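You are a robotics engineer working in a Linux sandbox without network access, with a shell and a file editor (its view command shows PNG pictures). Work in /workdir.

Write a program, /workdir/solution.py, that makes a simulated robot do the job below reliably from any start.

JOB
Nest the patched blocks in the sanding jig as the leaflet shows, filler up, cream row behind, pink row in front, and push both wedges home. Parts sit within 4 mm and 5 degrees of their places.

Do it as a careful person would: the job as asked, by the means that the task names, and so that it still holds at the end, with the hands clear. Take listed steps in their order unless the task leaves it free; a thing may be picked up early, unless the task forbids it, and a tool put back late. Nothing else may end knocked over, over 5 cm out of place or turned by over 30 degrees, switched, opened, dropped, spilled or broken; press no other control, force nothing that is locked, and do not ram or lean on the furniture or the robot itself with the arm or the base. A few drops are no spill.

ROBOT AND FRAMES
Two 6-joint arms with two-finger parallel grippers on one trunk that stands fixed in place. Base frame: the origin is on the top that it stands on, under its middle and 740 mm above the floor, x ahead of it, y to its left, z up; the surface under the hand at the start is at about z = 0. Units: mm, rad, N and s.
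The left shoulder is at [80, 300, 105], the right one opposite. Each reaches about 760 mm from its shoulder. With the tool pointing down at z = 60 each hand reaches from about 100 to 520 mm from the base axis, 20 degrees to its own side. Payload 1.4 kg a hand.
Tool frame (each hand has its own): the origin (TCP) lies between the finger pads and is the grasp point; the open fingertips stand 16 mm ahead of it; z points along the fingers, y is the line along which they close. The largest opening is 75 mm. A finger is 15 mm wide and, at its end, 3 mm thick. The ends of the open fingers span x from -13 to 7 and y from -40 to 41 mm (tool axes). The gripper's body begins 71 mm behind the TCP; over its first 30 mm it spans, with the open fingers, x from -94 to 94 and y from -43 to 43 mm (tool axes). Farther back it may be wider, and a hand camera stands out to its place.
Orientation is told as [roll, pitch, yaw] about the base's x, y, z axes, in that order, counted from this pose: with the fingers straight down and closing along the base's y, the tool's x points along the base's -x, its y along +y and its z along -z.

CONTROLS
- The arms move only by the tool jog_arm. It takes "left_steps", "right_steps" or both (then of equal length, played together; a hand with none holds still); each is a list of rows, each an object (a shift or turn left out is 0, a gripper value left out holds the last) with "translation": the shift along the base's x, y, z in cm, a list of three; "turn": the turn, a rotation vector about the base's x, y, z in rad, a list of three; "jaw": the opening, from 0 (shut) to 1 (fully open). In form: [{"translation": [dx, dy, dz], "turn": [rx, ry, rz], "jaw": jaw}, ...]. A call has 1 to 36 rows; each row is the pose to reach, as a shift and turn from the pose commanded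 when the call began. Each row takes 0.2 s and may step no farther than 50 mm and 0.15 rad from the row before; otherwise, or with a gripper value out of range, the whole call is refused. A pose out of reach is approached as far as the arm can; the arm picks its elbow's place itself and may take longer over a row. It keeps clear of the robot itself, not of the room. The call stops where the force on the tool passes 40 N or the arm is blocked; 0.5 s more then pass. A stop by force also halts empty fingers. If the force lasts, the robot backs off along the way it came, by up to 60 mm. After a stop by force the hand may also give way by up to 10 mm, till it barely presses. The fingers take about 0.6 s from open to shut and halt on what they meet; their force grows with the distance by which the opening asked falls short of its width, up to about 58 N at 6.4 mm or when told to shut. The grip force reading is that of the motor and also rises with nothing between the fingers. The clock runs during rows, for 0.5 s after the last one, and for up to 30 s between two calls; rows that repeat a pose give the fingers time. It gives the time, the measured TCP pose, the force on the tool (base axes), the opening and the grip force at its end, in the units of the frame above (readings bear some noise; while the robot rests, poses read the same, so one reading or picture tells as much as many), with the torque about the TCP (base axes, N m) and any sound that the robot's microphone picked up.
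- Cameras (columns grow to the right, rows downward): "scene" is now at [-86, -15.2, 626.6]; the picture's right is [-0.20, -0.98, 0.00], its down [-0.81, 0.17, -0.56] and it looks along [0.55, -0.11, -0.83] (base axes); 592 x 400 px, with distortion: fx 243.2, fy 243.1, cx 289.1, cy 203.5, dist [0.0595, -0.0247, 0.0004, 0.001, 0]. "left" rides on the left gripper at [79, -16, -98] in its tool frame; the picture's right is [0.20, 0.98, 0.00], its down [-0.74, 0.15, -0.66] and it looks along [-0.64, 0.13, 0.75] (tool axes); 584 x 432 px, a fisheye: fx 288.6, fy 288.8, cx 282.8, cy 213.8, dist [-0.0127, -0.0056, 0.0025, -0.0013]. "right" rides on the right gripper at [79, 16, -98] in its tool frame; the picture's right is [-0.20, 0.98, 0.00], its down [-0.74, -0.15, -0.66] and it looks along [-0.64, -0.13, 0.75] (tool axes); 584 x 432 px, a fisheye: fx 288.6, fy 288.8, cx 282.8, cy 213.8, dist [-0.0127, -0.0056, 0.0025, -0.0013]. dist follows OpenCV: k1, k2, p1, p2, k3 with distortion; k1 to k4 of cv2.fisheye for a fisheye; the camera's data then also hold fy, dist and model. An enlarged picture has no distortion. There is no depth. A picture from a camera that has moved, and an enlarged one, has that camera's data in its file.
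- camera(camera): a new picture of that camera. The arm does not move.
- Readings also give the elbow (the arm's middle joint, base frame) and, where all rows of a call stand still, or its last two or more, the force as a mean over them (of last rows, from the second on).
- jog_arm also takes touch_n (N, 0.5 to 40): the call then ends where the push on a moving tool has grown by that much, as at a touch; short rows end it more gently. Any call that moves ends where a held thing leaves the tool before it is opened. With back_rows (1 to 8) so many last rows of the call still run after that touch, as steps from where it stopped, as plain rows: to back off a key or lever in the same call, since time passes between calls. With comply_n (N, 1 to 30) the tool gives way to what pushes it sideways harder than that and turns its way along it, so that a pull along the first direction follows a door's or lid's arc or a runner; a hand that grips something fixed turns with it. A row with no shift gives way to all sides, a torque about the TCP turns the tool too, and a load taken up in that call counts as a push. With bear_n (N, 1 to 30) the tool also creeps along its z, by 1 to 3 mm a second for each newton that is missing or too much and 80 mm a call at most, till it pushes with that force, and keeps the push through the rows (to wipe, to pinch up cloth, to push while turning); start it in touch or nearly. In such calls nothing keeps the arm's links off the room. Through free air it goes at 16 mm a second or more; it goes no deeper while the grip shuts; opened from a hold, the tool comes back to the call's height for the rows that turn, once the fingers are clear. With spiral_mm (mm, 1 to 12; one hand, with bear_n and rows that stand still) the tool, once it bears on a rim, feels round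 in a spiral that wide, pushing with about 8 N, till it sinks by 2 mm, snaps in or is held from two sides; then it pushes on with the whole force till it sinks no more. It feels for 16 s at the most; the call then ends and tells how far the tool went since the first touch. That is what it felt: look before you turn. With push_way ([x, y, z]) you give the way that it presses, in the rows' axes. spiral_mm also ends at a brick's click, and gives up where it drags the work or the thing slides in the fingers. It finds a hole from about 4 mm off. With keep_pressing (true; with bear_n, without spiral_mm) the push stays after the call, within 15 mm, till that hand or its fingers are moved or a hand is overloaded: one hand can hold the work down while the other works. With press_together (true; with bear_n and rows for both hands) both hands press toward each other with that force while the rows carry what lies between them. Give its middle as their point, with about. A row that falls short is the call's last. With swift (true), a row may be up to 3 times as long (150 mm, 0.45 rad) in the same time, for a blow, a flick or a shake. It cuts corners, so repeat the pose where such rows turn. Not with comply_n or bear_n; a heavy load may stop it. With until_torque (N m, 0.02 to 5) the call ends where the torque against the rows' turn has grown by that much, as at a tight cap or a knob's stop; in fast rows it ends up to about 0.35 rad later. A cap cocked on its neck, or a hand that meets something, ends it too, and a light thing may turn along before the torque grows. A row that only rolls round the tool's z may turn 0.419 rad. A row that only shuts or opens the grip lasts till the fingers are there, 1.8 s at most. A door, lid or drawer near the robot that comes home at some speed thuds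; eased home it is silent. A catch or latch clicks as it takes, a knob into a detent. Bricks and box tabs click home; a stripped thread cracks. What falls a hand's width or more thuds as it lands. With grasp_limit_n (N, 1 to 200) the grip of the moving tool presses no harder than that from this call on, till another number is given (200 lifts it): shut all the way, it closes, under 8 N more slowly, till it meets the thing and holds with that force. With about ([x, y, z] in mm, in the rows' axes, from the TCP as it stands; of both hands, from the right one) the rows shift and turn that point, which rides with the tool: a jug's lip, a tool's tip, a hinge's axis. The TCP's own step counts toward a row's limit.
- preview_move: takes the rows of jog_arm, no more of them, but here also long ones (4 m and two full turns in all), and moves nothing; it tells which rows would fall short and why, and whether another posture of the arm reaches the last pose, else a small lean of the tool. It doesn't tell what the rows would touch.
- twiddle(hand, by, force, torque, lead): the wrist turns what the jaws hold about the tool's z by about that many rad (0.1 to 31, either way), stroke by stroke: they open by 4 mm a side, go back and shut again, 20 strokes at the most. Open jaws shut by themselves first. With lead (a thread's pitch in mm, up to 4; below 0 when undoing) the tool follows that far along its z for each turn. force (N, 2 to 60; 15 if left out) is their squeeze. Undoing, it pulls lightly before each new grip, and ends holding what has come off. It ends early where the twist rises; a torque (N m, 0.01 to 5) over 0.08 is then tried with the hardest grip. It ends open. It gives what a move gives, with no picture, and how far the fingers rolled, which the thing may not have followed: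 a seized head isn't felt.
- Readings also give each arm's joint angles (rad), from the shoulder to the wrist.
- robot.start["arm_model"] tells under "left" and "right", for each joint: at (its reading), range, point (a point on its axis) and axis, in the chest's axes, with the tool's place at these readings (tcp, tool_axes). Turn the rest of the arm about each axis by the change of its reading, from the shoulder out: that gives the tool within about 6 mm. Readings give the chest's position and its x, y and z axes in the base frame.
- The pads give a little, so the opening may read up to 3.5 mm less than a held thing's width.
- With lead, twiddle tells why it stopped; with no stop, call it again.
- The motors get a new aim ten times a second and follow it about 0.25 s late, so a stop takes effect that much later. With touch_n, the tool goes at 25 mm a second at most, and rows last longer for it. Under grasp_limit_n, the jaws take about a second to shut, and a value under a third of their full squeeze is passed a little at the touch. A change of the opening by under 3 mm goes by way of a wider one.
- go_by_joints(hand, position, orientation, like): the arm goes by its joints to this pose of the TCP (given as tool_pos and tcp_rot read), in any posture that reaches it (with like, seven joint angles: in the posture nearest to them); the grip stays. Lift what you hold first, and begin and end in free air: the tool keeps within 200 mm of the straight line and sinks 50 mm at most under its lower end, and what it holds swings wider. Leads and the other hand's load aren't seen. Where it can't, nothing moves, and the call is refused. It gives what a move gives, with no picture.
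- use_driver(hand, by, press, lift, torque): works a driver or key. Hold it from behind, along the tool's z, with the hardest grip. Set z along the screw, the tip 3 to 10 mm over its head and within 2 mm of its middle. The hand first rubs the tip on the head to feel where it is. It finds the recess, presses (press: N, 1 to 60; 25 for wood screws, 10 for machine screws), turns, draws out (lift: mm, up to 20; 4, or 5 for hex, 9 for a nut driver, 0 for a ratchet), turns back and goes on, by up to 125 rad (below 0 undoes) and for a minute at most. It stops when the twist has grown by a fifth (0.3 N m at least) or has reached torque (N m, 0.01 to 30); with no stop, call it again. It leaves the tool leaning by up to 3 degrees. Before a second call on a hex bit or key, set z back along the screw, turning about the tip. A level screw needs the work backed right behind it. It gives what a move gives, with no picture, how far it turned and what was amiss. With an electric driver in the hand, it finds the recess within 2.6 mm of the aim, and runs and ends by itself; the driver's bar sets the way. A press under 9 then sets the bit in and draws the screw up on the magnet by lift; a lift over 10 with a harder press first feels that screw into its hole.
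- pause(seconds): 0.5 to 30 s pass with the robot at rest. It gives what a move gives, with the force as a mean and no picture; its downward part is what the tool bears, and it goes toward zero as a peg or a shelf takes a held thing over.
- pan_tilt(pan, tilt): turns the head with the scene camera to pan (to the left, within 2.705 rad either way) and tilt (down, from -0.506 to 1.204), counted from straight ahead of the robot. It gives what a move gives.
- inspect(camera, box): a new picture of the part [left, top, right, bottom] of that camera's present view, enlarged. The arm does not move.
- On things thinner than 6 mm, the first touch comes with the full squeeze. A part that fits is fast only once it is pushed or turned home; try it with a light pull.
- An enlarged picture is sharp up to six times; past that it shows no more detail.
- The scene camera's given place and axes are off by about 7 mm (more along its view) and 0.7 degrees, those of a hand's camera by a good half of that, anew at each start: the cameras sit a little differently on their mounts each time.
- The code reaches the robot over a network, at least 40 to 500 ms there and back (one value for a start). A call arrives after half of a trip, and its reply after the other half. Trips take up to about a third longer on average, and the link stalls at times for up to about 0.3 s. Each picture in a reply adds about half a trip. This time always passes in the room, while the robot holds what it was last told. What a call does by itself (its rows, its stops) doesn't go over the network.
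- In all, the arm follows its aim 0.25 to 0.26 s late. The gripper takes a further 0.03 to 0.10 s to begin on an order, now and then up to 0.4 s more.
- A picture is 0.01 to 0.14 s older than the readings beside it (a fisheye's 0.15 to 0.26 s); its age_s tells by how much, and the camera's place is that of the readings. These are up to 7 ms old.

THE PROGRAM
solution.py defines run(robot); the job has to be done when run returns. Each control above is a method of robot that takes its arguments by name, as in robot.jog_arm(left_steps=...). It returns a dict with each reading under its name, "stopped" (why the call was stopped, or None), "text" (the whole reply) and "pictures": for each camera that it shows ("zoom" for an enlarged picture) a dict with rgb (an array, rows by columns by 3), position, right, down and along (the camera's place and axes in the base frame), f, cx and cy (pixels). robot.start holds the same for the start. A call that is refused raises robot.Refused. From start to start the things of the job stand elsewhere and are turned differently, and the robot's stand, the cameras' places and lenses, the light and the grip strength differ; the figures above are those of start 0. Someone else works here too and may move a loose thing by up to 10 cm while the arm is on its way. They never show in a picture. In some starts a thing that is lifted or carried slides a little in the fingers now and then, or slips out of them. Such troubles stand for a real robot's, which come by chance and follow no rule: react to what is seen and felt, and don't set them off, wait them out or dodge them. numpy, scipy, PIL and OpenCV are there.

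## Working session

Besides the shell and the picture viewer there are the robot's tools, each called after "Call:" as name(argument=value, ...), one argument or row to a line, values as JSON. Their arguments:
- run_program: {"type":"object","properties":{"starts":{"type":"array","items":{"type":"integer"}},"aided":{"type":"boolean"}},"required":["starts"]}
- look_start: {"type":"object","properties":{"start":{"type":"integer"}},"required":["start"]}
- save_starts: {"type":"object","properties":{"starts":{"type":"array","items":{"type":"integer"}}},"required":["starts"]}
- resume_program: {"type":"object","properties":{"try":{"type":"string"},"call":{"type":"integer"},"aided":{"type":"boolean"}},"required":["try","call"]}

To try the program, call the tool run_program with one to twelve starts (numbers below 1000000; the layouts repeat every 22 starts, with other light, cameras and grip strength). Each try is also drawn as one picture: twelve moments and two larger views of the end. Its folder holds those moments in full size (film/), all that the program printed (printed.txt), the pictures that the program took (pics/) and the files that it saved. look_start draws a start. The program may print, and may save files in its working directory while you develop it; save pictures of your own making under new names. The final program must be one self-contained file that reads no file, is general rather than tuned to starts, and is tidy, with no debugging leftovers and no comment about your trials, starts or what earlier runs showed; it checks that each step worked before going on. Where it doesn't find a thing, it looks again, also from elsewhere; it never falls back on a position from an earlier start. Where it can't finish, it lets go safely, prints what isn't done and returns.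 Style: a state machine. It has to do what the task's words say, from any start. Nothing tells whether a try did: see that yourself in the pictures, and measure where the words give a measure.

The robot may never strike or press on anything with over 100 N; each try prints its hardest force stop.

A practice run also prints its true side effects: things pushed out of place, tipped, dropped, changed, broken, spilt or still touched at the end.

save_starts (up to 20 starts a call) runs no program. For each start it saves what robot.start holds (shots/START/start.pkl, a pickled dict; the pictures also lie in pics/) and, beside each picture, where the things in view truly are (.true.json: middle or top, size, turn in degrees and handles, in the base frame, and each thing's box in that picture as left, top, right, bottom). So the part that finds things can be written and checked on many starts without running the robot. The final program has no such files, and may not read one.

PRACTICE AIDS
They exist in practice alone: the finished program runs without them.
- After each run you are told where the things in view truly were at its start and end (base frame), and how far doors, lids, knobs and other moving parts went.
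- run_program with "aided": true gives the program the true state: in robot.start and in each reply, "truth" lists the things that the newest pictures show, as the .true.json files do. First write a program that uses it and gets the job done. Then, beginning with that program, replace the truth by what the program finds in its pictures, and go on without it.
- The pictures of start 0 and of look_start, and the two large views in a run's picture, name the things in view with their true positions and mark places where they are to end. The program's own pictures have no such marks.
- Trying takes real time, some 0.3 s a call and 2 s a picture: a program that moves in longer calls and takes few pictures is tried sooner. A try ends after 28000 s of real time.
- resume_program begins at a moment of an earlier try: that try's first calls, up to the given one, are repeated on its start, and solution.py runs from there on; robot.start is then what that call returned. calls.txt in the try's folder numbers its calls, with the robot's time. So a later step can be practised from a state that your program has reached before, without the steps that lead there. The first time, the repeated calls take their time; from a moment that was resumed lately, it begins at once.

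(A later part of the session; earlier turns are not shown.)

Call:
run_program(
  starts=[103,125,148,107,44,45,48,28,29,31,36,39],
)

```text
start 103: the program ran to its end; ended at 1492 s after 778 calls; force stops 0; side effects: none; picture: runs/023_start103/film.png
truly, at the start (base frame, mm): patched cream block middle [474.0, 445.0, 16.0], turned 36.0 degrees; patched cream block middle [89.0, 70.0, 16.0], turned 57.0 degrees; patched cream block middle [229.0, -51.0, 16.0], turned -124.0 degrees; patched cream block middle [666.0, 289.0, 16.0], turned 54.0 degrees; patched cream block middle [260.0, -223.0, 16.0], turned -156.0 degrees; patched pink block middle [138.0, 3.0, 16.0], turned -151.0 degrees; patched pink block middle [613.0, 496.0, 16.0], turned 73.0 degrees; patched pink block middle [70.0, -86.0, 16.0], turned -112.0 degrees; patched pink block middle [648.0, 373.0, 16.0], turned 50.0 degrees; patched pink block middle [343.0, -131.0, 16.0], turned -152.0 degrees; patched pink block middle [790.0, 376.0, 16.0], turned -133.0 degrees; clamp bar middle [247.0, 310.0, 10.0], turned 33.0 degrees; clamp bar middle [306.0, 222.0, 10.0], turned -131.0 degrees; red wedge middle [771.0, 228.0, 12.0], turned -111.0 degrees; red wedge middle [396.0, -238.0, 12.0], turned 72.0 degrees; leaflet middle [671.0, -108.0, 133.0], turned -131.0 degrees
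truly, at the end (base frame, mm): patched cream block middle [526.0, 85.0, 34.0], turned 45.0 degrees; patched cream block middle [491.0, 50.0, 34.0], turned -135.0 degrees; patched cream block middle [457.0, 15.0, 34.0], turned 45.0 degrees; patched cream block middle [599.0, 158.0, 34.0], turned 45.0 degrees; patched cream block middle [564.0, 123.0, 34.0], turned -135.0 degrees; patched cream block middle [422.0, -19.0, 34.0], turned -135.0 degrees; patched pink block middle [489.0, 127.0, 34.0], turned 45.0 degrees; patched pink block middle [417.0, 55.0, 34.0], turned 45.0 degrees; patched pink block middle [455.0, 92.0, 34.0], turned -135.0 degrees; patched pink block middle [559.0, 197.0, 34.0], turned 45.0 degrees; patched pink block middle [383.0, 21.0, 34.0], turned -135.0 degrees; patched pink block middle [524.0, 162.0, 34.0], turned -135.0 degrees; clamp bar middle [491.0, 90.0, 28.0], turned -135.0 degrees; clamp bar middle [452.0, 129.0, 28.0], turned 45.0 degrees; red wedge middle [379.0, 97.0, 30.0], turned -135.0 degrees; red wedge middle [499.0, 217.0, 30.0], turned -135.0 degrees
trouble: the left arm was stopped: stopped in row 9 (left hand): the held thing left the tool; the commanded pose is now the measured one
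trouble: the left arm was stopped: stopped in row 9 (left hand): the held thing left the tool; the commanded pose is now the measured one
trouble: the wedge didn't follow the fingers
trouble: the left arm was stopped: stopped in row 9 (left hand): the held thing left the tool; the commanded pose is now the measured one
trouble: the bar is not where it was
done: all parts sit in their places
calls 779 real 1869 cpu 170

start 125: the program ran to its end; ended at 769 s after 365 calls; force stops 0; side effects: none; picture: runs/023_start125/film.png
truly, at the start (base frame, mm): patched cream block middle [474.0, 445.0, 16.0], turned 36.0 degrees; patched cream block middle [89.0, 70.0, 16.0], turned 57.0 degrees; patched cream block middle [229.0, -51.0, 16.0], turned -124.0 degrees; patched cream block middle [666.0, 289.0, 16.0], turned 54.0 degrees; patched cream block middle [260.0, -223.0, 16.0], turned -156.0 degrees; patched pink block middle [138.0, 3.0, 16.0], turned -151.0 degrees; patched pink block middle [613.0, 496.0, 16.0], turned 73.0 degrees; patched pink block middle [70.0, -86.0, 16.0], turned -112.0 degrees; patched pink block middle [648.0, 373.0, 16.0], turned 50.0 degrees; patched pink block middle [343.0, -131.0, 16.0], turned -152.0 degrees; patched pink block middle [790.0, 376.0, 16.0], turned -133.0 degrees; clamp bar middle [247.0, 310.0, 10.0], turned 33.0 degrees; clamp bar middle [306.0, 222.0, 10.0], turned -131.0 degrees; red wedge middle [771.0, 228.0, 12.0], turned -111.0 degrees; red wedge middle [396.0, -238.0, 12.0], turned 72.0 degrees; leaflet middle [671.0, -108.0, 133.0], turned -131.0 degrees
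truly, at the end (base frame, mm): patched cream block middle [324.0, 453.0, 16.0], turned 15.0 degrees; patched cream block middle [89.0, 68.0, 16.0], turned 57.0 degrees; patched cream block middle [176.0, -290.0, 16.0], turned 75.0 degrees; patched cream block middle [598.0, 157.0, 34.0], turned 45.0 degrees; patched cream block middle [522.0, 502.0, 16.0], turned 45.0 degrees; patched cream block middle [260.0, -223.0, 16.0], turned -156.0 degrees; patched pink block middle [138.0, 3.0, 16.0], turned -151.0 degrees; patched pink block middle [375.0, 501.0, 16.0], turned 104.0 degrees; patched pink block middle [70.0, -86.0, 16.0], turned -112.0 degrees; patched pink block middle [449.0, 476.0, 16.0], turned 104.0 degrees; patched pink block middle [343.0, -131.0, 16.0], turned -152.0 degrees; patched pink block middle [596.0, 367.0, 16.0], turned -132.0 degrees; clamp bar middle [247.0, 310.0, 10.0], turned 33.0 degrees; clamp bar middle [490.0, 90.0, 28.0], turned 45.0 degrees; red wedge middle [127.0, -138.0, 12.0], turned -74.0 degrees; red wedge middle [396.0, -238.0, 12.0], turned 72.0 degrees
trouble: the wedge didn't follow the fingers
trouble: the right arm has no free way
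trouble: there is no spot to set the part down
trouble: there is no spot to set the part down
trouble: there is no spot to set the part down
trouble: there is no spot to set the part down
trouble: there is no spot to set the part down
trouble: there is no spot to set the part down
trouble: there is no spot to set the part down
trouble: there is no spot to set the part down
trouble: there is no spot to set the part down
trouble: there is no spot to set the part down
trouble: there is no spot to set the part down
trouble: there is no spot to set the part down
not done: cream block 2 from the left, cream block 6 from the left, cream block 5 from the left, cream block 4 from the left, cream block 3 from the left, pink block 6 from the left, pink block 5 from the left, pink block 1 from the left, pink block 2 from the left, pink block 3 from the left, pink block 4 from the left, front bar, left wedge, right wedge
calls 366 real 1083 cpu 122

start 148: the program ran to its end; ended at 1665 s after 701 calls; force stops 0; side effects: none; picture: runs/023_start148/film.png
truly, at the start (base frame, mm): patched cream block middle [526.0, 422.0, 16.0], turned -126.0 degrees; patched cream block middle [48.0, -82.0, 16.0], turned 44.0 degrees; patched cream block middle [742.0, 461.0, 16.0], turned -149.0 degrees; patched cream block middle [232.0, -38.0, 16.0], turned -120.0 degrees; patched cream block middle [685.0, 305.0, 16.0], turned 61.0 degrees; patched cream block middle [325.0, -251.0, 16.0], turned -39.0 degrees; patched pink block middle [132.0, -4.0, 16.0], turned -131.0 degrees; patched pink block middle [633.0, 518.0, 16.0], turned 72.0 degrees; patched pink block middle [182.0, -147.0, 16.0], turned -69.0 degrees; patched pink block middle [599.0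, 331.0, 16.0], turned 51.0 degrees; patched pink block middle [335.0, -138.0, 16.0], turned 54.0 degrees; patched pink block middle [829.0, 353.0, 16.0], turned 148.0 degrees; clamp bar middle [329.0, 259.0, 10.0], turned -136.0 degrees; clamp bar middle [257.0, 336.0, 10.0], turned -139.0 degrees; red wedge middle [727.0, 186.0, 12.0], turned -109.0 degrees; red wedge middle [402.0, -179.0, 12.0], turned -137.0 degrees
truly, at the end (base frame, mm): patched cream block middle [564.0, 123.0, 34.0], turned -135.0 degrees; patched cream block middle [492.0, 51.0, 34.0], turned -135.0 degrees; patched cream block middle [530.0, 88.0, 34.0], turned 45.0 degrees; patched cream block middle [422.0, -19.0, 34.0], turned -135.0 degrees; patched cream block middle [599.0, 158.0, 34.0], turned 45.0 degrees; patched cream block middle [457.0, 16.0, 34.0], turned 45.0 degrees; patched pink block middle [453.0, 91.0, 34.0], turned -135.0 degrees; patched pink block middle [559.0, 197.0, 34.0], turned 45.0 degrees; patched pink block middle [383.0, 21.0, 34.0], turned -135.0 degrees; patched pink block middle [489.0, 127.0, 34.0], turned 45.0 degrees; patched pink block middle [417.0, 55.0, 34.0], turned 45.0 degrees; patched pink block middle [524.0, 162.0, 34.0], turned -135.0 degrees; clamp bar middle [451.0, 128.0, 28.0], turned 45.0 degrees; clamp bar middle [491.0, 89.0, 28.0], turned 45.0 degrees; red wedge middle [499.0, 218.0, 30.0], turned -135.0 degrees; red wedge middle [379.0, 97.0, 30.0], turned -135.0 degrees
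trouble: the pink block is not where it was
trouble: the pink block didn't follow the fingers
done: all parts sit in their places
calls 702 real 1886 cpu 166

start 107: the program ran to its end; ended at 1219 s after 584 calls; force stops 0; side effects: none; picture: runs/023_start107/film.png
truly, at the start (base frame, mm): patched cream block middle [120.0, -40.0, 16.0], turned -21.0 degrees; patched cream block middle [437.0, -471.0, 16.0], turned 136.0 degrees; patched cream block middle [139.0, 122.0, 16.0], turned -89.0 degrees; patched cream block middle [585.0, -321.0, 16.0], turned -27.0 degrees; patched cream block middle [303.0, 112.0, 16.0], turned 141.0 degrees; patched cream block middle [775.0, -375.0, 16.0], turned -47.0 degrees; patched pink block middle [525.0, -371.0, 16.0], turned -67.0 degrees; patched pink block middle [43.0, 79.0, 16.0], turned 140.0 degrees; patched pink block middle [231.0, 64.0, 16.0], turned 148.0 degrees; patched pink block middle [687.0, -313.0, 16.0], turned 145.0 degrees; patched pink block middle [255.0, 234.0, 16.0], turned -17.0 degrees; clamp bar middle [285.0, -294.0, 10.0], turned -32.0 degrees; clamp bar middle [320.0, -170.0, 10.0], turned -44.0 degrees; red wedge middle [410.0, 175.0, 12.0], turned -72.0 degrees; red wedge middle [727.0, -216.0, 12.0], turned -53.0 degrees; leaflet middle [724.0, 53.0, 133.0], turned -51.0 degrees
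truly, at the end (base frame, mm): patched cream block middle [443.0, -1.0, 34.0], turned -45.0 degrees; patched cream block middle [479.0, -37.0, 34.0], turned 135.0 degrees; patched cream block middle [514.0, -73.0, 34.0], turned -45.0 degrees; patched cream block middle [550.0, -108.0, 34.0], turned 135.0 degrees; patched cream block middle [408.0, 33.0, 34.0], turned 135.0 degrees; patched cream block middle [585.0, -143.0, 34.0], turned -45.0 degrees; patched pink block middle [511.0, -149.0, 34.0], turned 135.0 degrees; patched pink block middle [475.0, -113.0, 34.0], turned -45.0 degrees; patched pink block middle [545.0, -184.0, 34.0], turned -45.0 degrees; patched pink block middle [369.0, -6.0, 34.0], turned 135.0 degrees; patched pink block middle [438.0, -76.0, 34.0], turned 135.0 degrees; patched pink block middle [403.0, -41.0, 34.0], turned -45.0 degrees; clamp bar middle [436.0, -114.0, 28.0], turned 135.0 degrees; clamp bar middle [477.0, -75.0, 28.0], turned 135.0 degrees; red wedge middle [348.0, -67.0, 30.0], turned -45.0 degrees; red wedge middle [469.0, -188.0, 30.0], turned -45.0 degrees
trouble: the right arm doesn't reach
done: all parts sit in their places
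calls 585 real 1470 cpu 118

start 44: the program ran to its end; ended at 903 s after 458 calls; force stops 0; side effects: none; picture: runs/023_start44/film.png
truly, at the start (base frame, mm): patched cream block middle [240.0, 245.0, 16.0], turned -109.0 degrees; patched cream block middle [339.0, 340.0, 16.0], turned -102.0 degrees; patched cream block middle [341.0, -294.0, 16.0], turned -65.0 degrees; patched cream block middle [508.0, 249.0, 16.0], turned 137.0 degrees; patched cream block middle [560.0, -449.0, 16.0], turned -130.0 degrees; patched pink block middle [249.0, -268.0, 16.0], turned 74.0 degrees; patched pink block middle [200.0, 355.0, 16.0], turned 73.0 degrees; patched pink block middle [414.0, -470.0, 16.0], turned -29.0 degrees; patched pink block middle [412.0, 231.0, 16.0], turned 97.0 degrees; patched pink block middle [443.0, -357.0, 16.0], turned 63.0 degrees; patched pink block middle [427.0, 361.0, 16.0], turned -65.0 degrees; clamp bar middle [119.0, 9.0, 10.0], turned -95.0 degrees; clamp bar middle [239.0, -13.0, 10.0], turned -87.0 degrees; red wedge middle [570.0, 103.0, 12.0], turned -96.0 degrees; red wedge middle [530.0, -320.0, 12.0], turned -70.0 degrees; leaflet middle [713.0, -109.0, 133.0], turned -92.0 degrees
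truly, at the end (base frame, mm): patched cream block middle [462.0, 34.0, 34.0], turned -90.0 degrees; patched cream block middle [462.0, -115.0, 34.0], turned 90.0 degrees; patched cream block middle [462.0, 84.0, 34.0], turned 90.0 degrees; patched cream block middle [462.0, -165.0, 34.0], turned -90.0 degrees; patched cream block middle [462.0, -15.0, 34.0], turned 90.0 degrees; patched cream block middle [462.0, -66.0, 34.0], turned -90.0 degrees; patched pink block middle [406.0, -164.0, 34.0], turned -90.0 degrees; patched pink block middle [406.0, -66.0, 34.0], turned -90.0 degrees; patched pink block middle [406.0, -115.0, 34.0], turned 90.0 degrees; patched pink block middle [406.0, 36.0, 34.0], turned -90.0 degrees; patched pink block middle [406.0, -13.0, 34.0], turned 90.0 degrees; patched pink block middle [406.0, 85.0, 34.0], turned 90.0 degrees; clamp bar middle [378.0, -40.0, 28.0], turned -90.0 degrees; clamp bar middle [434.0, -39.0, 28.0], turned -90.0 degrees; red wedge middle [349.0, -113.0, 30.0], turned -90.0 degrees; red wedge middle [349.0, 57.0, 30.0], turned -90.0 degrees
trouble: the right arm was stopped: stopped in row 9 (right hand): the held thing left the tool; the commanded pose is now the measured one
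trouble: the cream block is not where it was
trouble: the right arm was stopped: stopped in row 8 (right hand): the held thing left the tool; the commanded pose is now the measured one
trouble: the right arm was stopped: stopped in row 24 (right hand): the held thing left the tool; the commanded pose is now the measured one
done: all parts sit in their places
calls 459 real 1170 cpu 89

start 45: the program ran to its end; ended at 949 s after 421 calls; force stops 0; side effects: none; picture: runs/023_start45/film.png
truly, at the start (base frame, mm): patched cream block middle [241.0, 232.0, 16.0], turned 2.0 degrees; patched cream block middle [173.0, -364.0, 16.0], turned 99.0 degrees; patched cream block middle [332.0, 355.0, 16.0], turned -103.0 degrees; patched cream block middle [332.0, -304.0, 16.0], turned -75.0 degrees; patched cream block middle [453.0, 240.0, 16.0], turned 114.0 degrees; patched cream block middle [485.0, -449.0, 16.0], turned -95.0 degrees; patched pink block middle [256.0, -369.0, 16.0], turned -109.0 degrees; patched pink block middle [254.0, 393.0, 16.0], turned 90.0 degrees; patched pink block middle [399.0, -435.0, 16.0], turned -40.0 degrees; patched pink block middle [352.0, 224.0, 16.0], turned 136.0 degrees; patched pink block middle [417.0, -331.0, 16.0], turned 84.0 degrees; patched pink block middle [445.0, 394.0, 16.0], turned -60.0 degrees; clamp bar middle [177.0, -48.0, 10.0], turned -86.0 degrees; clamp bar middle [255.0, -49.0, 10.0], turned -88.0 degrees; red wedge middle [593.0, 229.0, 12.0], turned -76.0 degrees; red wedge middle [513.0, -296.0, 12.0], turned -57.0 degrees
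truly, at the end (base frame, mm): patched cream block middle [462.0, 36.0, 34.0], turned -90.0 degrees; patched cream block middle [462.0, -16.0, 34.0], turned 90.0 degrees; patched cream block middle [462.0, 85.0, 34.0], turned 90.0 degrees; patched cream block middle [462.0, -165.0, 34.0], turned -90.0 degrees; patched cream block middle [462.0, -67.0, 34.0], turned -90.0 degrees; patched cream block middle [462.0, -116.0, 34.0], turned 90.0 degrees; patched pink block middle [406.0, -165.0, 34.0], turned -90.0 degrees; patched pink block middle [406.0, 35.0, 34.0], turned -90.0 degrees; patched pink block middle [406.0, -116.0, 34.0], turned 90.0 degrees; patched pink block middle [406.0, -14.0, 34.0], turned 90.0 degrees; patched pink block middle [406.0, -64.0, 34.0], turned -90.0 degrees; patched pink block middle [406.0, 85.0, 34.0], turned 90.0 degrees; clamp bar middle [378.0, -40.0, 28.0], turned -90.0 degrees; clamp bar middle [434.0, -40.0, 28.0], turned -90.0 degrees; red wedge middle [349.0, 57.0, 30.0], turned -90.0 degrees; red wedge middle [349.0, -113.0, 30.0], turned -90.0 degrees
done: all parts sit in their places
calls 422 real 1206 cpu 79

start 48: the program ran to its end; ended at 688 s after 345 calls; force stops 0; side effects: none; picture: runs/023_start48/film.png
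truly, at the start (base frame, mm): patched cream block middle [155.0, 7.0, 16.0], turned 5.0 degrees; patched cream block middle [164.0, -633.0, 16.0], turned 97.0 degrees; patched cream block middle [335.0, 185.0, 16.0], turned -118.0 degrees; patched cream block middle [345.0, -496.0, 16.0], turned -53.0 degrees; patched cream block middle [431.0, 25.0, 16.0], turned 95.0 degrees; patched cream block middle [439.0, -674.0, 16.0], turned -85.0 degrees; patched pink block middle [186.0, -504.0, 16.0], turned -138.0 degrees; patched pink block middle [245.0, 86.0, 16.0], turned 74.0 degrees; patched pink block middle [300.0, -590.0, 16.0], turned -19.0 degrees; patched pink block middle [345.0, 4.0, 16.0], turned -145.0 degrees; patched pink block middle [449.0, -496.0, 16.0], turned 76.0 degrees; patched pink block middle [496.0, 128.0, 16.0], turned -104.0 degrees; clamp bar middle [163.0, -217.0, 10.0], turned -83.0 degrees; clamp bar middle [277.0, -237.0, 10.0], turned -92.0 degrees; red wedge middle [519.0, 17.0, 12.0], turned 135.0 degrees; red wedge middle [544.0, -530.0, 12.0], turned 113.0 degrees
truly, at the end (base frame, mm): patched cream block middle [462.0, -316.0, 34.0], turned 90.0 degrees; patched cream block middle [462.0, -365.0, 34.0], turned -90.0 degrees; patched cream block middle [462.0, -165.0, 34.0], turned -90.0 degrees; patched cream block middle [462.0, -267.0, 34.0], turned -90.0 degrees; patched cream block middle [462.0, -218.0, 34.0], turned 90.0 degrees; patched cream block middle [462.0, -116.0, 34.0], turned 90.0 degrees; patched pink block middle [406.0, -365.0, 34.0], turned -90.0 degrees; patched pink block middle [406.0, -215.0, 34.0], turned 90.0 degrees; patched pink block middle [406.0, -116.0, 34.0], turned 90.0 degrees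; patched pink block middle [406.0, -265.0, 34.0], turned -90.0 degrees; patched pink block middle [406.0, -315.0, 34.0], turned 90.0 degrees; patched pink block middle [406.0, -166.0, 34.0], turned -90.0 degrees; clamp bar middle [378.0, -241.0, 28.0], turned 90.0 degrees; clamp bar middle [434.0, -241.0, 28.0], turned 90.0 degrees; red wedge middle [349.0, -312.0, 30.0], turned -90.0 degrees; red wedge middle [349.0, -142.0, 30.0], turned -90.0 degrees
done: all parts sit in their places
calls 346 real 1000 cpu 68

start 28: the program ran to its end; ended at 895 s after 361 calls; force stops 0; side effects: none; picture: runs/023_start28/film.png
truly, at the start (base frame, mm): patched cream block middle [173.0, 227.0, 16.0], turned -76.0 degrees; patched cream block middle [169.0, -379.0, 16.0], turned 71.0 degrees; patched cream block middle [350.0, 349.0, 16.0], turned -123.0 degrees; patched cream block middle [344.0, -285.0, 16.0], turned -101.0 degrees; patched cream block middle [413.0, 243.0, 16.0], turned 86.0 degrees; patched cream block middle [484.0, -443.0, 16.0], turned -103.0 degrees; patched pink block middle [251.0, -367.0, 16.0], turned -106.0 degrees; patched pink block middle [256.0, 388.0, 16.0], turned 65.0 degrees; patched pink block middle [368.0, -445.0, 16.0], turned 38.0 degrees; patched pink block middle [244.0, 230.0, 16.0], turned 103.0 degrees; patched pink block middle [460.0, -276.0, 16.0], turned 73.0 degrees; patched pink block middle [441.0, 398.0, 16.0], turned -81.0 degrees; clamp bar middle [181.0, -60.0, 10.0], turned -99.0 degrees; clamp bar middle [266.0, -72.0, 10.0], turned -95.0 degrees; red wedge middle [572.0, 238.0, 12.0], turned -103.0 degrees; red wedge middle [594.0, -378.0, 12.0], turned 156.0 degrees
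truly, at the end (base frame, mm): patched cream block middle [462.0, 36.0, 34.0], turned -90.0 degrees; patched cream block middle [462.0, -165.0, 34.0], turned -90.0 degrees; patched cream block middle [462.0, -16.0, 34.0], turned 90.0 degrees; patched cream block middle [462.0, -66.0, 34.0], turned -90.0 degrees; patched cream block middle [462.0, 85.0, 34.0], turned 90.0 degrees; patched cream block middle [462.0, -116.0, 34.0], turned 90.0 degrees; patched pink block middle [406.0, -64.0, 34.0], turned -90.0 degrees; patched pink block middle [406.0, 36.0, 34.0], turned -90.0 degrees; patched pink block middle [406.0, -165.0, 34.0], turned -90.0 degrees; patched pink block middle [406.0, -13.0, 34.0], turned 90.0 degrees; patched pink block middle [406.0, -116.0, 34.0], turned 90.0 degrees; patched pink block middle [406.0, 85.0, 34.0], turned 90.0 degrees; clamp bar middle [378.0, -40.0, 28.0], turned -90.0 degrees; clamp bar middle [434.0, -40.0, 28.0], turned -90.0 degrees; red wedge middle [349.0, -112.0, 30.0], turned -90.0 degrees; red wedge middle [349.0, 57.0, 30.0], turned -90.0 degrees
done: all parts sit in their places
calls 362 real 1089 cpu 69

start 29: the program ran to its end; ended at 687 s after 350 calls; force stops 0; side effects: none; picture: runs/023_start29/film.png
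truly, at the start (base frame, mm): patched cream block middle [183.0, -74.0, 16.0], turned -78.0 degrees; patched cream block middle [184.0, -689.0, 16.0], turned 81.0 degrees; patched cream block middle [292.0, 97.0, 16.0], turned -119.0 degrees; patched cream block middle [300.0, -541.0, 16.0], turned -101.0 degrees; patched cream block middle [381.0, -28.0, 16.0], turned 111.0 degrees; patched cream block middle [420.0, -721.0, 16.0], turned -118.0 degrees; patched pink block middle [213.0, -568.0, 16.0], turned -114.0 degrees; patched pink block middle [175.0, 96.0, 16.0], turned 52.0 degrees; patched pink block middle [251.0, -689.0, 16.0], turned -81.0 degrees; patched pink block middle [276.0, -19.0, 16.0], turned 110.0 degrees; patched pink block middle [494.0, -440.0, 16.0], turned 75.0 degrees; patched pink block middle [435.0, 132.0, 16.0], turned 163.0 degrees; clamp bar middle [48.0, -549.0, 10.0], turned 68.0 degrees; clamp bar middle [208.0, -332.0, 10.0], turned -90.0 degrees; red wedge middle [457.0, -3.0, 12.0], turned -99.0 degrees; red wedge middle [571.0, -563.0, 12.0], turned -127.0 degrees
truly, at the end (base frame, mm): patched cream block middle [412.0, -415.0, 34.0], turned -90.0 degrees; patched cream block middle [412.0, -366.0, 34.0], turned 90.0 degrees; patched cream block middle [412.0, -216.0, 34.0], turned -90.0 degrees; patched cream block middle [412.0, -317.0, 34.0], turned -90.0 degrees; patched cream block middle [412.0, -165.0, 34.0], turned 90.0 degrees; patched cream block middle [412.0, -267.0, 34.0], turned 90.0 degrees; patched pink block middle [356.0, -365.0, 34.0], turned 90.0 degrees; patched pink block middle [356.0, -414.0, 34.0], turned -90.0 degrees; patched pink block middle [356.0, -265.0, 34.0], turned 90.0 degrees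; patched pink block middle [356.0, -315.0, 34.0], turned -90.0 degrees; patched pink block middle [356.0, -215.0, 34.0], turned -90.0 degrees; patched pink block middle [356.0, -165.0, 34.0], turned 90.0 degrees; clamp bar middle [328.0, -289.0, 28.0], turned 90.0 degrees; clamp bar middle [384.0, -290.0, 28.0], turned -90.0 degrees; red wedge middle [299.0, -192.0, 30.0], turned -90.0 degrees; red wedge middle [299.0, -362.0, 30.0], turned -90.0 degrees
done: all parts sit in their places
calls 351 real 1000 cpu 73

start 31: the program ran to its end; ended at 924 s after 391 calls; force stops 0; side effects: none; picture: runs/023_start31/film.png
truly, at the start (base frame, mm): patched cream block middle [156.0, 255.0, 16.0], turned -86.0 degrees; patched cream block middle [231.0, -324.0, 16.0], turned 67.0 degrees; patched cream block middle [253.0, 325.0, 16.0], turned -104.0 degrees; patched cream block middle [347.0, -209.0, 16.0], turned -65.0 degrees; patched cream block middle [429.0, 307.0, 16.0], turned 81.0 degrees; patched cream block middle [521.0, -259.0, 16.0], turned -79.0 degrees; patched pink block middle [227.0, -197.0, 16.0], turned -107.0 degrees; patched pink block middle [151.0, 434.0, 16.0], turned 99.0 degrees; patched pink block middle [306.0, -358.0, 16.0], turned -78.0 degrees; patched pink block middle [348.0, 307.0, 16.0], turned 123.0 degrees; patched pink block middle [456.0, -206.0, 16.0], turned 85.0 degrees; patched pink block middle [500.0, 469.0, 16.0], turned -77.0 degrees; clamp bar middle [234.0, 42.0, 10.0], turned -85.0 degrees; clamp bar middle [152.0, -143.0, 10.0], turned -88.0 degrees; red wedge middle [515.0, 293.0, 12.0], turned -74.0 degrees; red wedge middle [529.0, -114.0, 12.0], turned -95.0 degrees
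truly, at the end (base frame, mm): patched cream block middle [462.0, 34.0, 34.0], turned -90.0 degrees; patched cream block middle [462.0, -65.0, 34.0], turned -90.0 degrees; patched cream block middle [462.0, 136.0, 34.0], turned -90.0 degrees; patched cream block middle [462.0, -15.0, 34.0], turned 90.0 degrees; patched cream block middle [462.0, 185.0, 34.0], turned 90.0 degrees; patched cream block middle [462.0, 83.0, 34.0], turned 90.0 degrees; patched pink block middle [406.0, 37.0, 34.0], turned -90.0 degrees; patched pink block middle [406.0, 136.0, 34.0], turned -90.0 degrees; patched pink block middle [406.0, -15.0, 34.0], turned 90.0 degrees; patched pink block middle [406.0, 87.0, 34.0], turned 90.0 degrees; patched pink block middle [406.0, -64.0, 34.0], turned -90.0 degrees; patched pink block middle [406.0, 185.0, 34.0], turned 90.0 degrees; clamp bar middle [378.0, 61.0, 28.0], turned -90.0 degrees; clamp bar middle [434.0, 60.0, 28.0], turned -90.0 degrees; red wedge middle [349.0, 157.0, 30.0], turned -90.0 degrees; red wedge middle [349.0, -13.0, 30.0], turned -90.0 degrees
done: all parts sit in their places
calls 392 real 1142 cpu 74

start 36: the program ran to its end; ended at 832 s after 370 calls; force stops 0; side effects: none; picture: runs/023_start36/film.png
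truly, at the start (base frame, mm): patched cream block middle [264.0, 529.0, 16.0], turned -99.0 degrees; patched cream block middle [126.0, -105.0, 16.0], turned 44.0 degrees; patched cream block middle [330.0, 674.0, 16.0], turned -116.0 degrees; patched cream block middle [337.0, 10.0, 16.0], turned -75.0 degrees; patched cream block middle [448.0, 526.0, 16.0], turned 102.0 degrees; patched cream block middle [509.0, -155.0, 16.0], turned 160.0 degrees; patched pink block middle [251.0, 8.0, 16.0], turned 83.0 degrees; patched pink block middle [231.0, 684.0, 16.0], turned 78.0 degrees; patched pink block middle [291.0, -164.0, 16.0], turned -46.0 degrees; patched pink block middle [331.0, 553.0, 16.0], turned -102.0 degrees; patched pink block middle [420.0, 1.0, 16.0], turned 96.0 degrees; patched pink block middle [439.0, 633.0, 16.0], turned 46.0 degrees; clamp bar middle [180.0, 223.0, 10.0], turned -84.0 degrees; clamp bar middle [241.0, 249.0, 10.0], turned -91.0 degrees; red wedge middle [537.0, 565.0, 12.0], turned -110.0 degrees; red wedge middle [555.0, -27.0, 12.0], turned -62.0 degrees
truly, at the end (base frame, mm): patched cream block middle [462.0, 233.0, 34.0], turned -90.0 degrees; patched cream block middle [462.0, 334.0, 34.0], turned -90.0 degrees; patched cream block middle [462.0, 184.0, 34.0], turned 90.0 degrees; patched cream block middle [462.0, 135.0, 34.0], turned -90.0 degrees; patched cream block middle [462.0, 385.0, 34.0], turned 90.0 degrees; patched cream block middle [462.0, 283.0, 34.0], turned 90.0 degrees; patched pink block middle [406.0, 236.0, 34.0], turned -90.0 degrees; patched pink block middle [406.0, 287.0, 34.0], turned 90.0 degrees; patched pink block middle [406.0, 136.0, 34.0], turned -90.0 degrees; patched pink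 block middle [406.0, 336.0, 34.0], turned -90.0 degrees; patched pink block middle [406.0, 186.0, 34.0], turned 90.0 degrees; patched pink block middle [406.0, 385.0, 34.0], turned 90.0 degrees; clamp bar middle [378.0, 260.0, 28.0], turned 90.0 degrees; clamp bar middle [434.0, 261.0, 28.0], turned 90.0 degrees; red wedge middle [349.0, 358.0, 30.0], turned -90.0 degrees; red wedge middle [349.0, 188.0, 30.0], turned -90.0 degrees
done: all parts sit in their places
calls 371 real 1104 cpu 72

start 39: the program ran to its end; ended at 705 s after 352 calls; force stops 0; side effects: none; picture: runs/023_start39/film.png
truly, at the start (base frame, mm): patched cream block middle [244.0, 327.0, 16.0], turned -52.0 degrees; patched cream block middle [217.0, -316.0, 16.0], turned 19.0 degrees; patched cream block middle [337.0, 457.0, 16.0], turned 179.0 degrees; patched cream block middle [337.0, -196.0, 16.0], turned -76.0 degrees; patched cream block middle [446.0, 342.0, 16.0], turned -117.0 degrees; patched cream block middle [428.0, -319.0, 16.0], turned -97.0 degrees; patched pink block middle [202.0, -225.0, 16.0], turned -93.0 degrees; patched pink block middle [174.0, 447.0, 16.0], turned 175.0 degrees; patched pink block middle [335.0, -365.0, 16.0], turned -44.0 degrees; patched pink block middle [344.0, 295.0, 16.0], turned 118.0 degrees; patched pink block middle [418.0, -201.0, 16.0], turned 92.0 degrees; patched pink block middle [481.0, 446.0, 16.0], turned -6.0 degrees; clamp bar middle [166.0, 18.0, 10.0], turned -105.0 degrees; clamp bar middle [251.0, 73.0, 10.0], turned -90.0 degrees; red wedge middle [547.0, 343.0, 12.0], turned -85.0 degrees; red wedge middle [520.0, -153.0, 12.0], turned -75.0 degrees
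truly, at the end (base frame, mm): patched cream block middle [462.0, 184.0, 34.0], turned 90.0 degrees; patched cream block middle [462.0, 34.0, 34.0], turned -90.0 degrees; patched cream block middle [462.0, 135.0, 34.0], turned -90.0 degrees; patched cream block middle [462.0, -15.0, 34.0], turned 90.0 degrees; patched cream block middle [462.0, 84.0, 34.0], turned 90.0 degrees; patched cream block middle [462.0, -65.0, 34.0], turned -90.0 degrees; patched pink block middle [406.0, 37.0, 34.0], turned -90.0 degrees; patched pink block middle [406.0, 185.0, 34.0], turned 90.0 degrees; patched pink block middle [406.0, -16.0, 34.0], turned 90.0 degrees; patched pink block middle [406.0, 87.0, 34.0], turned 90.0 degrees; patched pink block middle [406.0, -65.0, 34.0], turned -90.0 degrees; patched pink block middle [406.0, 136.0, 34.0], turned -90.0 degrees; clamp bar middle [434.0, 60.0, 28.0], turned -90.0 degrees; clamp bar middle [378.0, 61.0, 28.0], turned -90.0 degrees; red wedge middle [349.0, 158.0, 30.0], turned -90.0 degrees; red wedge middle [349.0, -13.0, 30.0], turned -90.0 degrees
done: all parts sit in their places
calls 353 real 1004 cpu 65
```

```bash
cd /workdir; ls; wc -l src/*; grep -E "PLAN|TROUBLE" runs/023_start125/trace.txt | cut -c1-220 | tail -40
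```

```text
back0.pkl
build.py
data0.py
devbase.py
devhead.py
dv.py
ed1.py
ends
kin.py
kin0.py
lay
mc
mc_a.txt
mc_b.txt
mont.py
old
p1.py
p2.py
p3.py
p4.py
p5.py
p6.py
pics
runs
shots
solution.py
src
st
start0
sub.py
t0.py
t_a.py
t_aim.py
t_back.py
t_back2.py
t_back3.py
t_canput.py
t_dead.py
t_drop.py
t_ends.py
t_endsdump.py
t_heldb.py
t_helddump.py
t_jig.py
t_jig2.py
t_kin.py
t_lag.py
t_lays.py
t_len.py
t_len2.py
t_len3.py
t_lendump.py
t_loc.py
t_locb.py
t_locdump.py
t_mast.py
t_mast2.py
t_mast3.py
t_mast4.py
t_mc.py
t_mklay.py
t_over.py
t_over2.py
t_plan.py
t_probe.py
t_probe2.py
t_prof.py
t_reach.py
t_rep.py
t_route.py
t_seat.py
t_sh.py
t_short.py
t_show.py
t_slow.py
t_state.py
t_stop.py
t_strk.py
t_stroke.py
t_stuck.py
t_sv.py
t_sv1.py
t_top.py
t_under.py
t_x.py
t_y.py
tr.py
v
vis0.py
   252 src/a_geom.py
   195 src/b_model.py
   236 src/c_view.py
   199 src/d_find.py
   275 src/e_arm.py
   348 src/f_scene.py
   580 src/g_plan.py
   404 src/h_job.py
    15 src/head.txt
    11 src/z_collect.py
    20 src/z_probe.py
    41 src/z_tip.py
  2576 total
[28] PLAN None approach left cream [-309.4   239.72   80.57] [-420.  140.   60.] 51.80 [  0.33 463.07  31.78   0.3   -0.    -0.17] [  0.5  329.28  31.78  -0.23  -0.    -0.17]
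[43] PLAN None Side left pink [-247.3   373.61  118.21] [  0.3  639.26  27.29   1.61  -0.52   0.  ] [  0.31 534.53  27.29   1.59  -0.52   0.  ] [-299.98  288.61  118.21]
[59] PLAN None Side left pink [-135.3   311.77   94.75] [  0.08 642.71  27.29   1.62  -0.52  -0.  ] [  0.13 541.86  27.29   1.57  -0.52  -0.  ] [-217.46  254.77   94.75]
[75] PLAN None Side left cream [-62.96 265.62  98.75] [ -0.05 659.37  26.1    1.61  -0.7   -0.  ] [  0.05 574.4   26.1    1.51  -0.7   -0.  ] [-161.79  250.4    98.75]
[91] PLAN None approach left pink [-297.93  286.94  120.52] [-420.  210.  150.] 51.80 [  0.34 511.45  31.98   0.98   0.    -0.26] [  0.54 399.06  31.98   1.3   -0.    -0.26]
[105] PLAN None approach left pink [-217.17  254.67   95.47] [-350.  245.  150.] 51.80 [  0.18 521.98  32.05   0.71   0.    -0.35] [  0.4  454.13  32.05   1.43  -0.    -0.35]
[119] PLAN None Side left cream [-147.5   428.61 -107.4 ] [  0.23 744.65  30.53   2.02  -0.96   0.  ] [  0.23 639.65  30.53   2.02  -0.96  -0.  ] [-201.08  344.18 -107.4 ]
[135] PLAN None approach left cream [-206.39  348.06 -107.31] [  -0. -490.  120.] 51.80 [  0.25 602.19  31.05   0.23  -0.    -0.7 ] [ -1.32 594.52  31.05  -0.51   0.    -0.7 ]
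[150] PLAN None approach left cream [-163.85  250.57  100.33] [-245.  280.   60.] 51.80 [  0.09 550.29  31.81   0.88   0.    -0.52] [  0.25 525.28  31.81   0.01  -0.    -0.52]
[164] PLAN None Edge left wedge [ 53.78 296.15 -66.11] [ -0.13 745.31  19.18   2.05  -1.05   0.  ] [ -0.03 705.98  19.19   1.95  -1.05   0.  ] [-20.85 324.97 -66.11]
[182] TROUBLE the wedge didn't follow the fingers
[182] PLAN None Edge left wedge [ 48.4  299.64 -64.65] [ -0.12 743.85  19.19   2.05  -1.05   0.  ] [ -0.03 705.53  19.19   1.95  -1.05   0.  ] [-22.23 324.86 -64.65]
[200] PLAN None Edge left wedge [-20.68 325.42 -64.22] [  0.   715.59  23.14   1.58  -0.87  -0.  ] [ -0.02 639.64  23.14   1.6   -0.87  -0.  ] [-62.86 263.41 -64.22]
[216] PLAN None Side left wedge [-60.48 266.91 -64.19] [ -0.06 664.38  19.1    1.62  -0.7   -0.  ] [  0.07 595.65  19.1    1.5   -0.7    0.  ] [-160.21  274.22  -64.19]
[233] PLAN None approach left cream [-245.77  280.16   60.27] [-315.  315.   90.] 51.80 [  0.26 526.81  32.05   0.01  -0.    -0.35] [  0.4  527.81  32.05   0.39  -0.    -0.35]
[247] PLAN None Side left wedge [-160.1   273.94  -56.29] [  0.07 599.51  21.02   1.62  -0.35  -0.  ] [  0.18 511.72  21.02   1.51  -0.35  -0.  ] [-254.81  241.86  -56.29]
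[263] PLAN None approach left wedge [-227.76  208.4    14.65] [-140. -420.  -30.] 37.70 [  0.16 491.01  26.78  -0.68   0.    -0.17] [ -1.34 450.53  26.78   0.03   0.    -0.17]
[277] PLAN None Edge left pink [-37.02 414.5  -87.87] [  0.09 765.23  24.21   1.59  -1.13   0.  ] [  0.1  662.89  24.21   1.58  -1.13   0.  ] [-105.05  341.21  -87.87]
[294] PLAN None Side left pink [-100.41  343.04  -89.02] [  0.1  701.48  25.34   1.58  -0.79  -0.  ] [  0.12 596.91  25.34   1.57  -0.79  -0.  ] [-169.91  271.13  -89.02]
[310] PLAN middle bar approach left bar [-270.88  -36.38   93.54] [-47.5  -0.  -90. ] 36 [ -0.25 283.36  24.63   1.1   -0.     0.17] [ -0.42 500.83  42.63  -1.93   0.     0.17]
[330] PLAN cream block 1 from the left approach left cream [-132.59 -283.93  -79.54] [-18.   124.65  90.  ] 51.80 [ -1.04 394.75  38.5    2.01  -0.     0.61] [ -0.24 579.85  56.5   -2.11   0.     0.61]
[348] PLAN None approach right cream [-316.94 -297.79  101.73] [-175. -280.   90.] 51.80 [  1.42 377.4   31.45  -0.43   0.    -0.09] [  1.04 331.79  31.45  -0.25  -0.    -0.09]
[360] TROUBLE the right arm has no free way
[361] TROUBLE there is no spot to set the part down
[361] TROUBLE there is no spot to set the part down
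[361] TROUBLE there is no spot to set the part down
[361] TROUBLE there is no spot to set the part down
[361] TROUBLE there is no spot to set the part down
[361] TROUBLE there is no spot to set the part down
[361] TROUBLE there is no spot to set the part down
[361] TROUBLE there is no spot to set the part down
[361] TROUBLE there is no spot to set the part down
[361] TROUBLE there is no spot to set the part down
[361] TROUBLE there is no spot to set the part down
[361] TROUBLE there is no spot to set the part down
```

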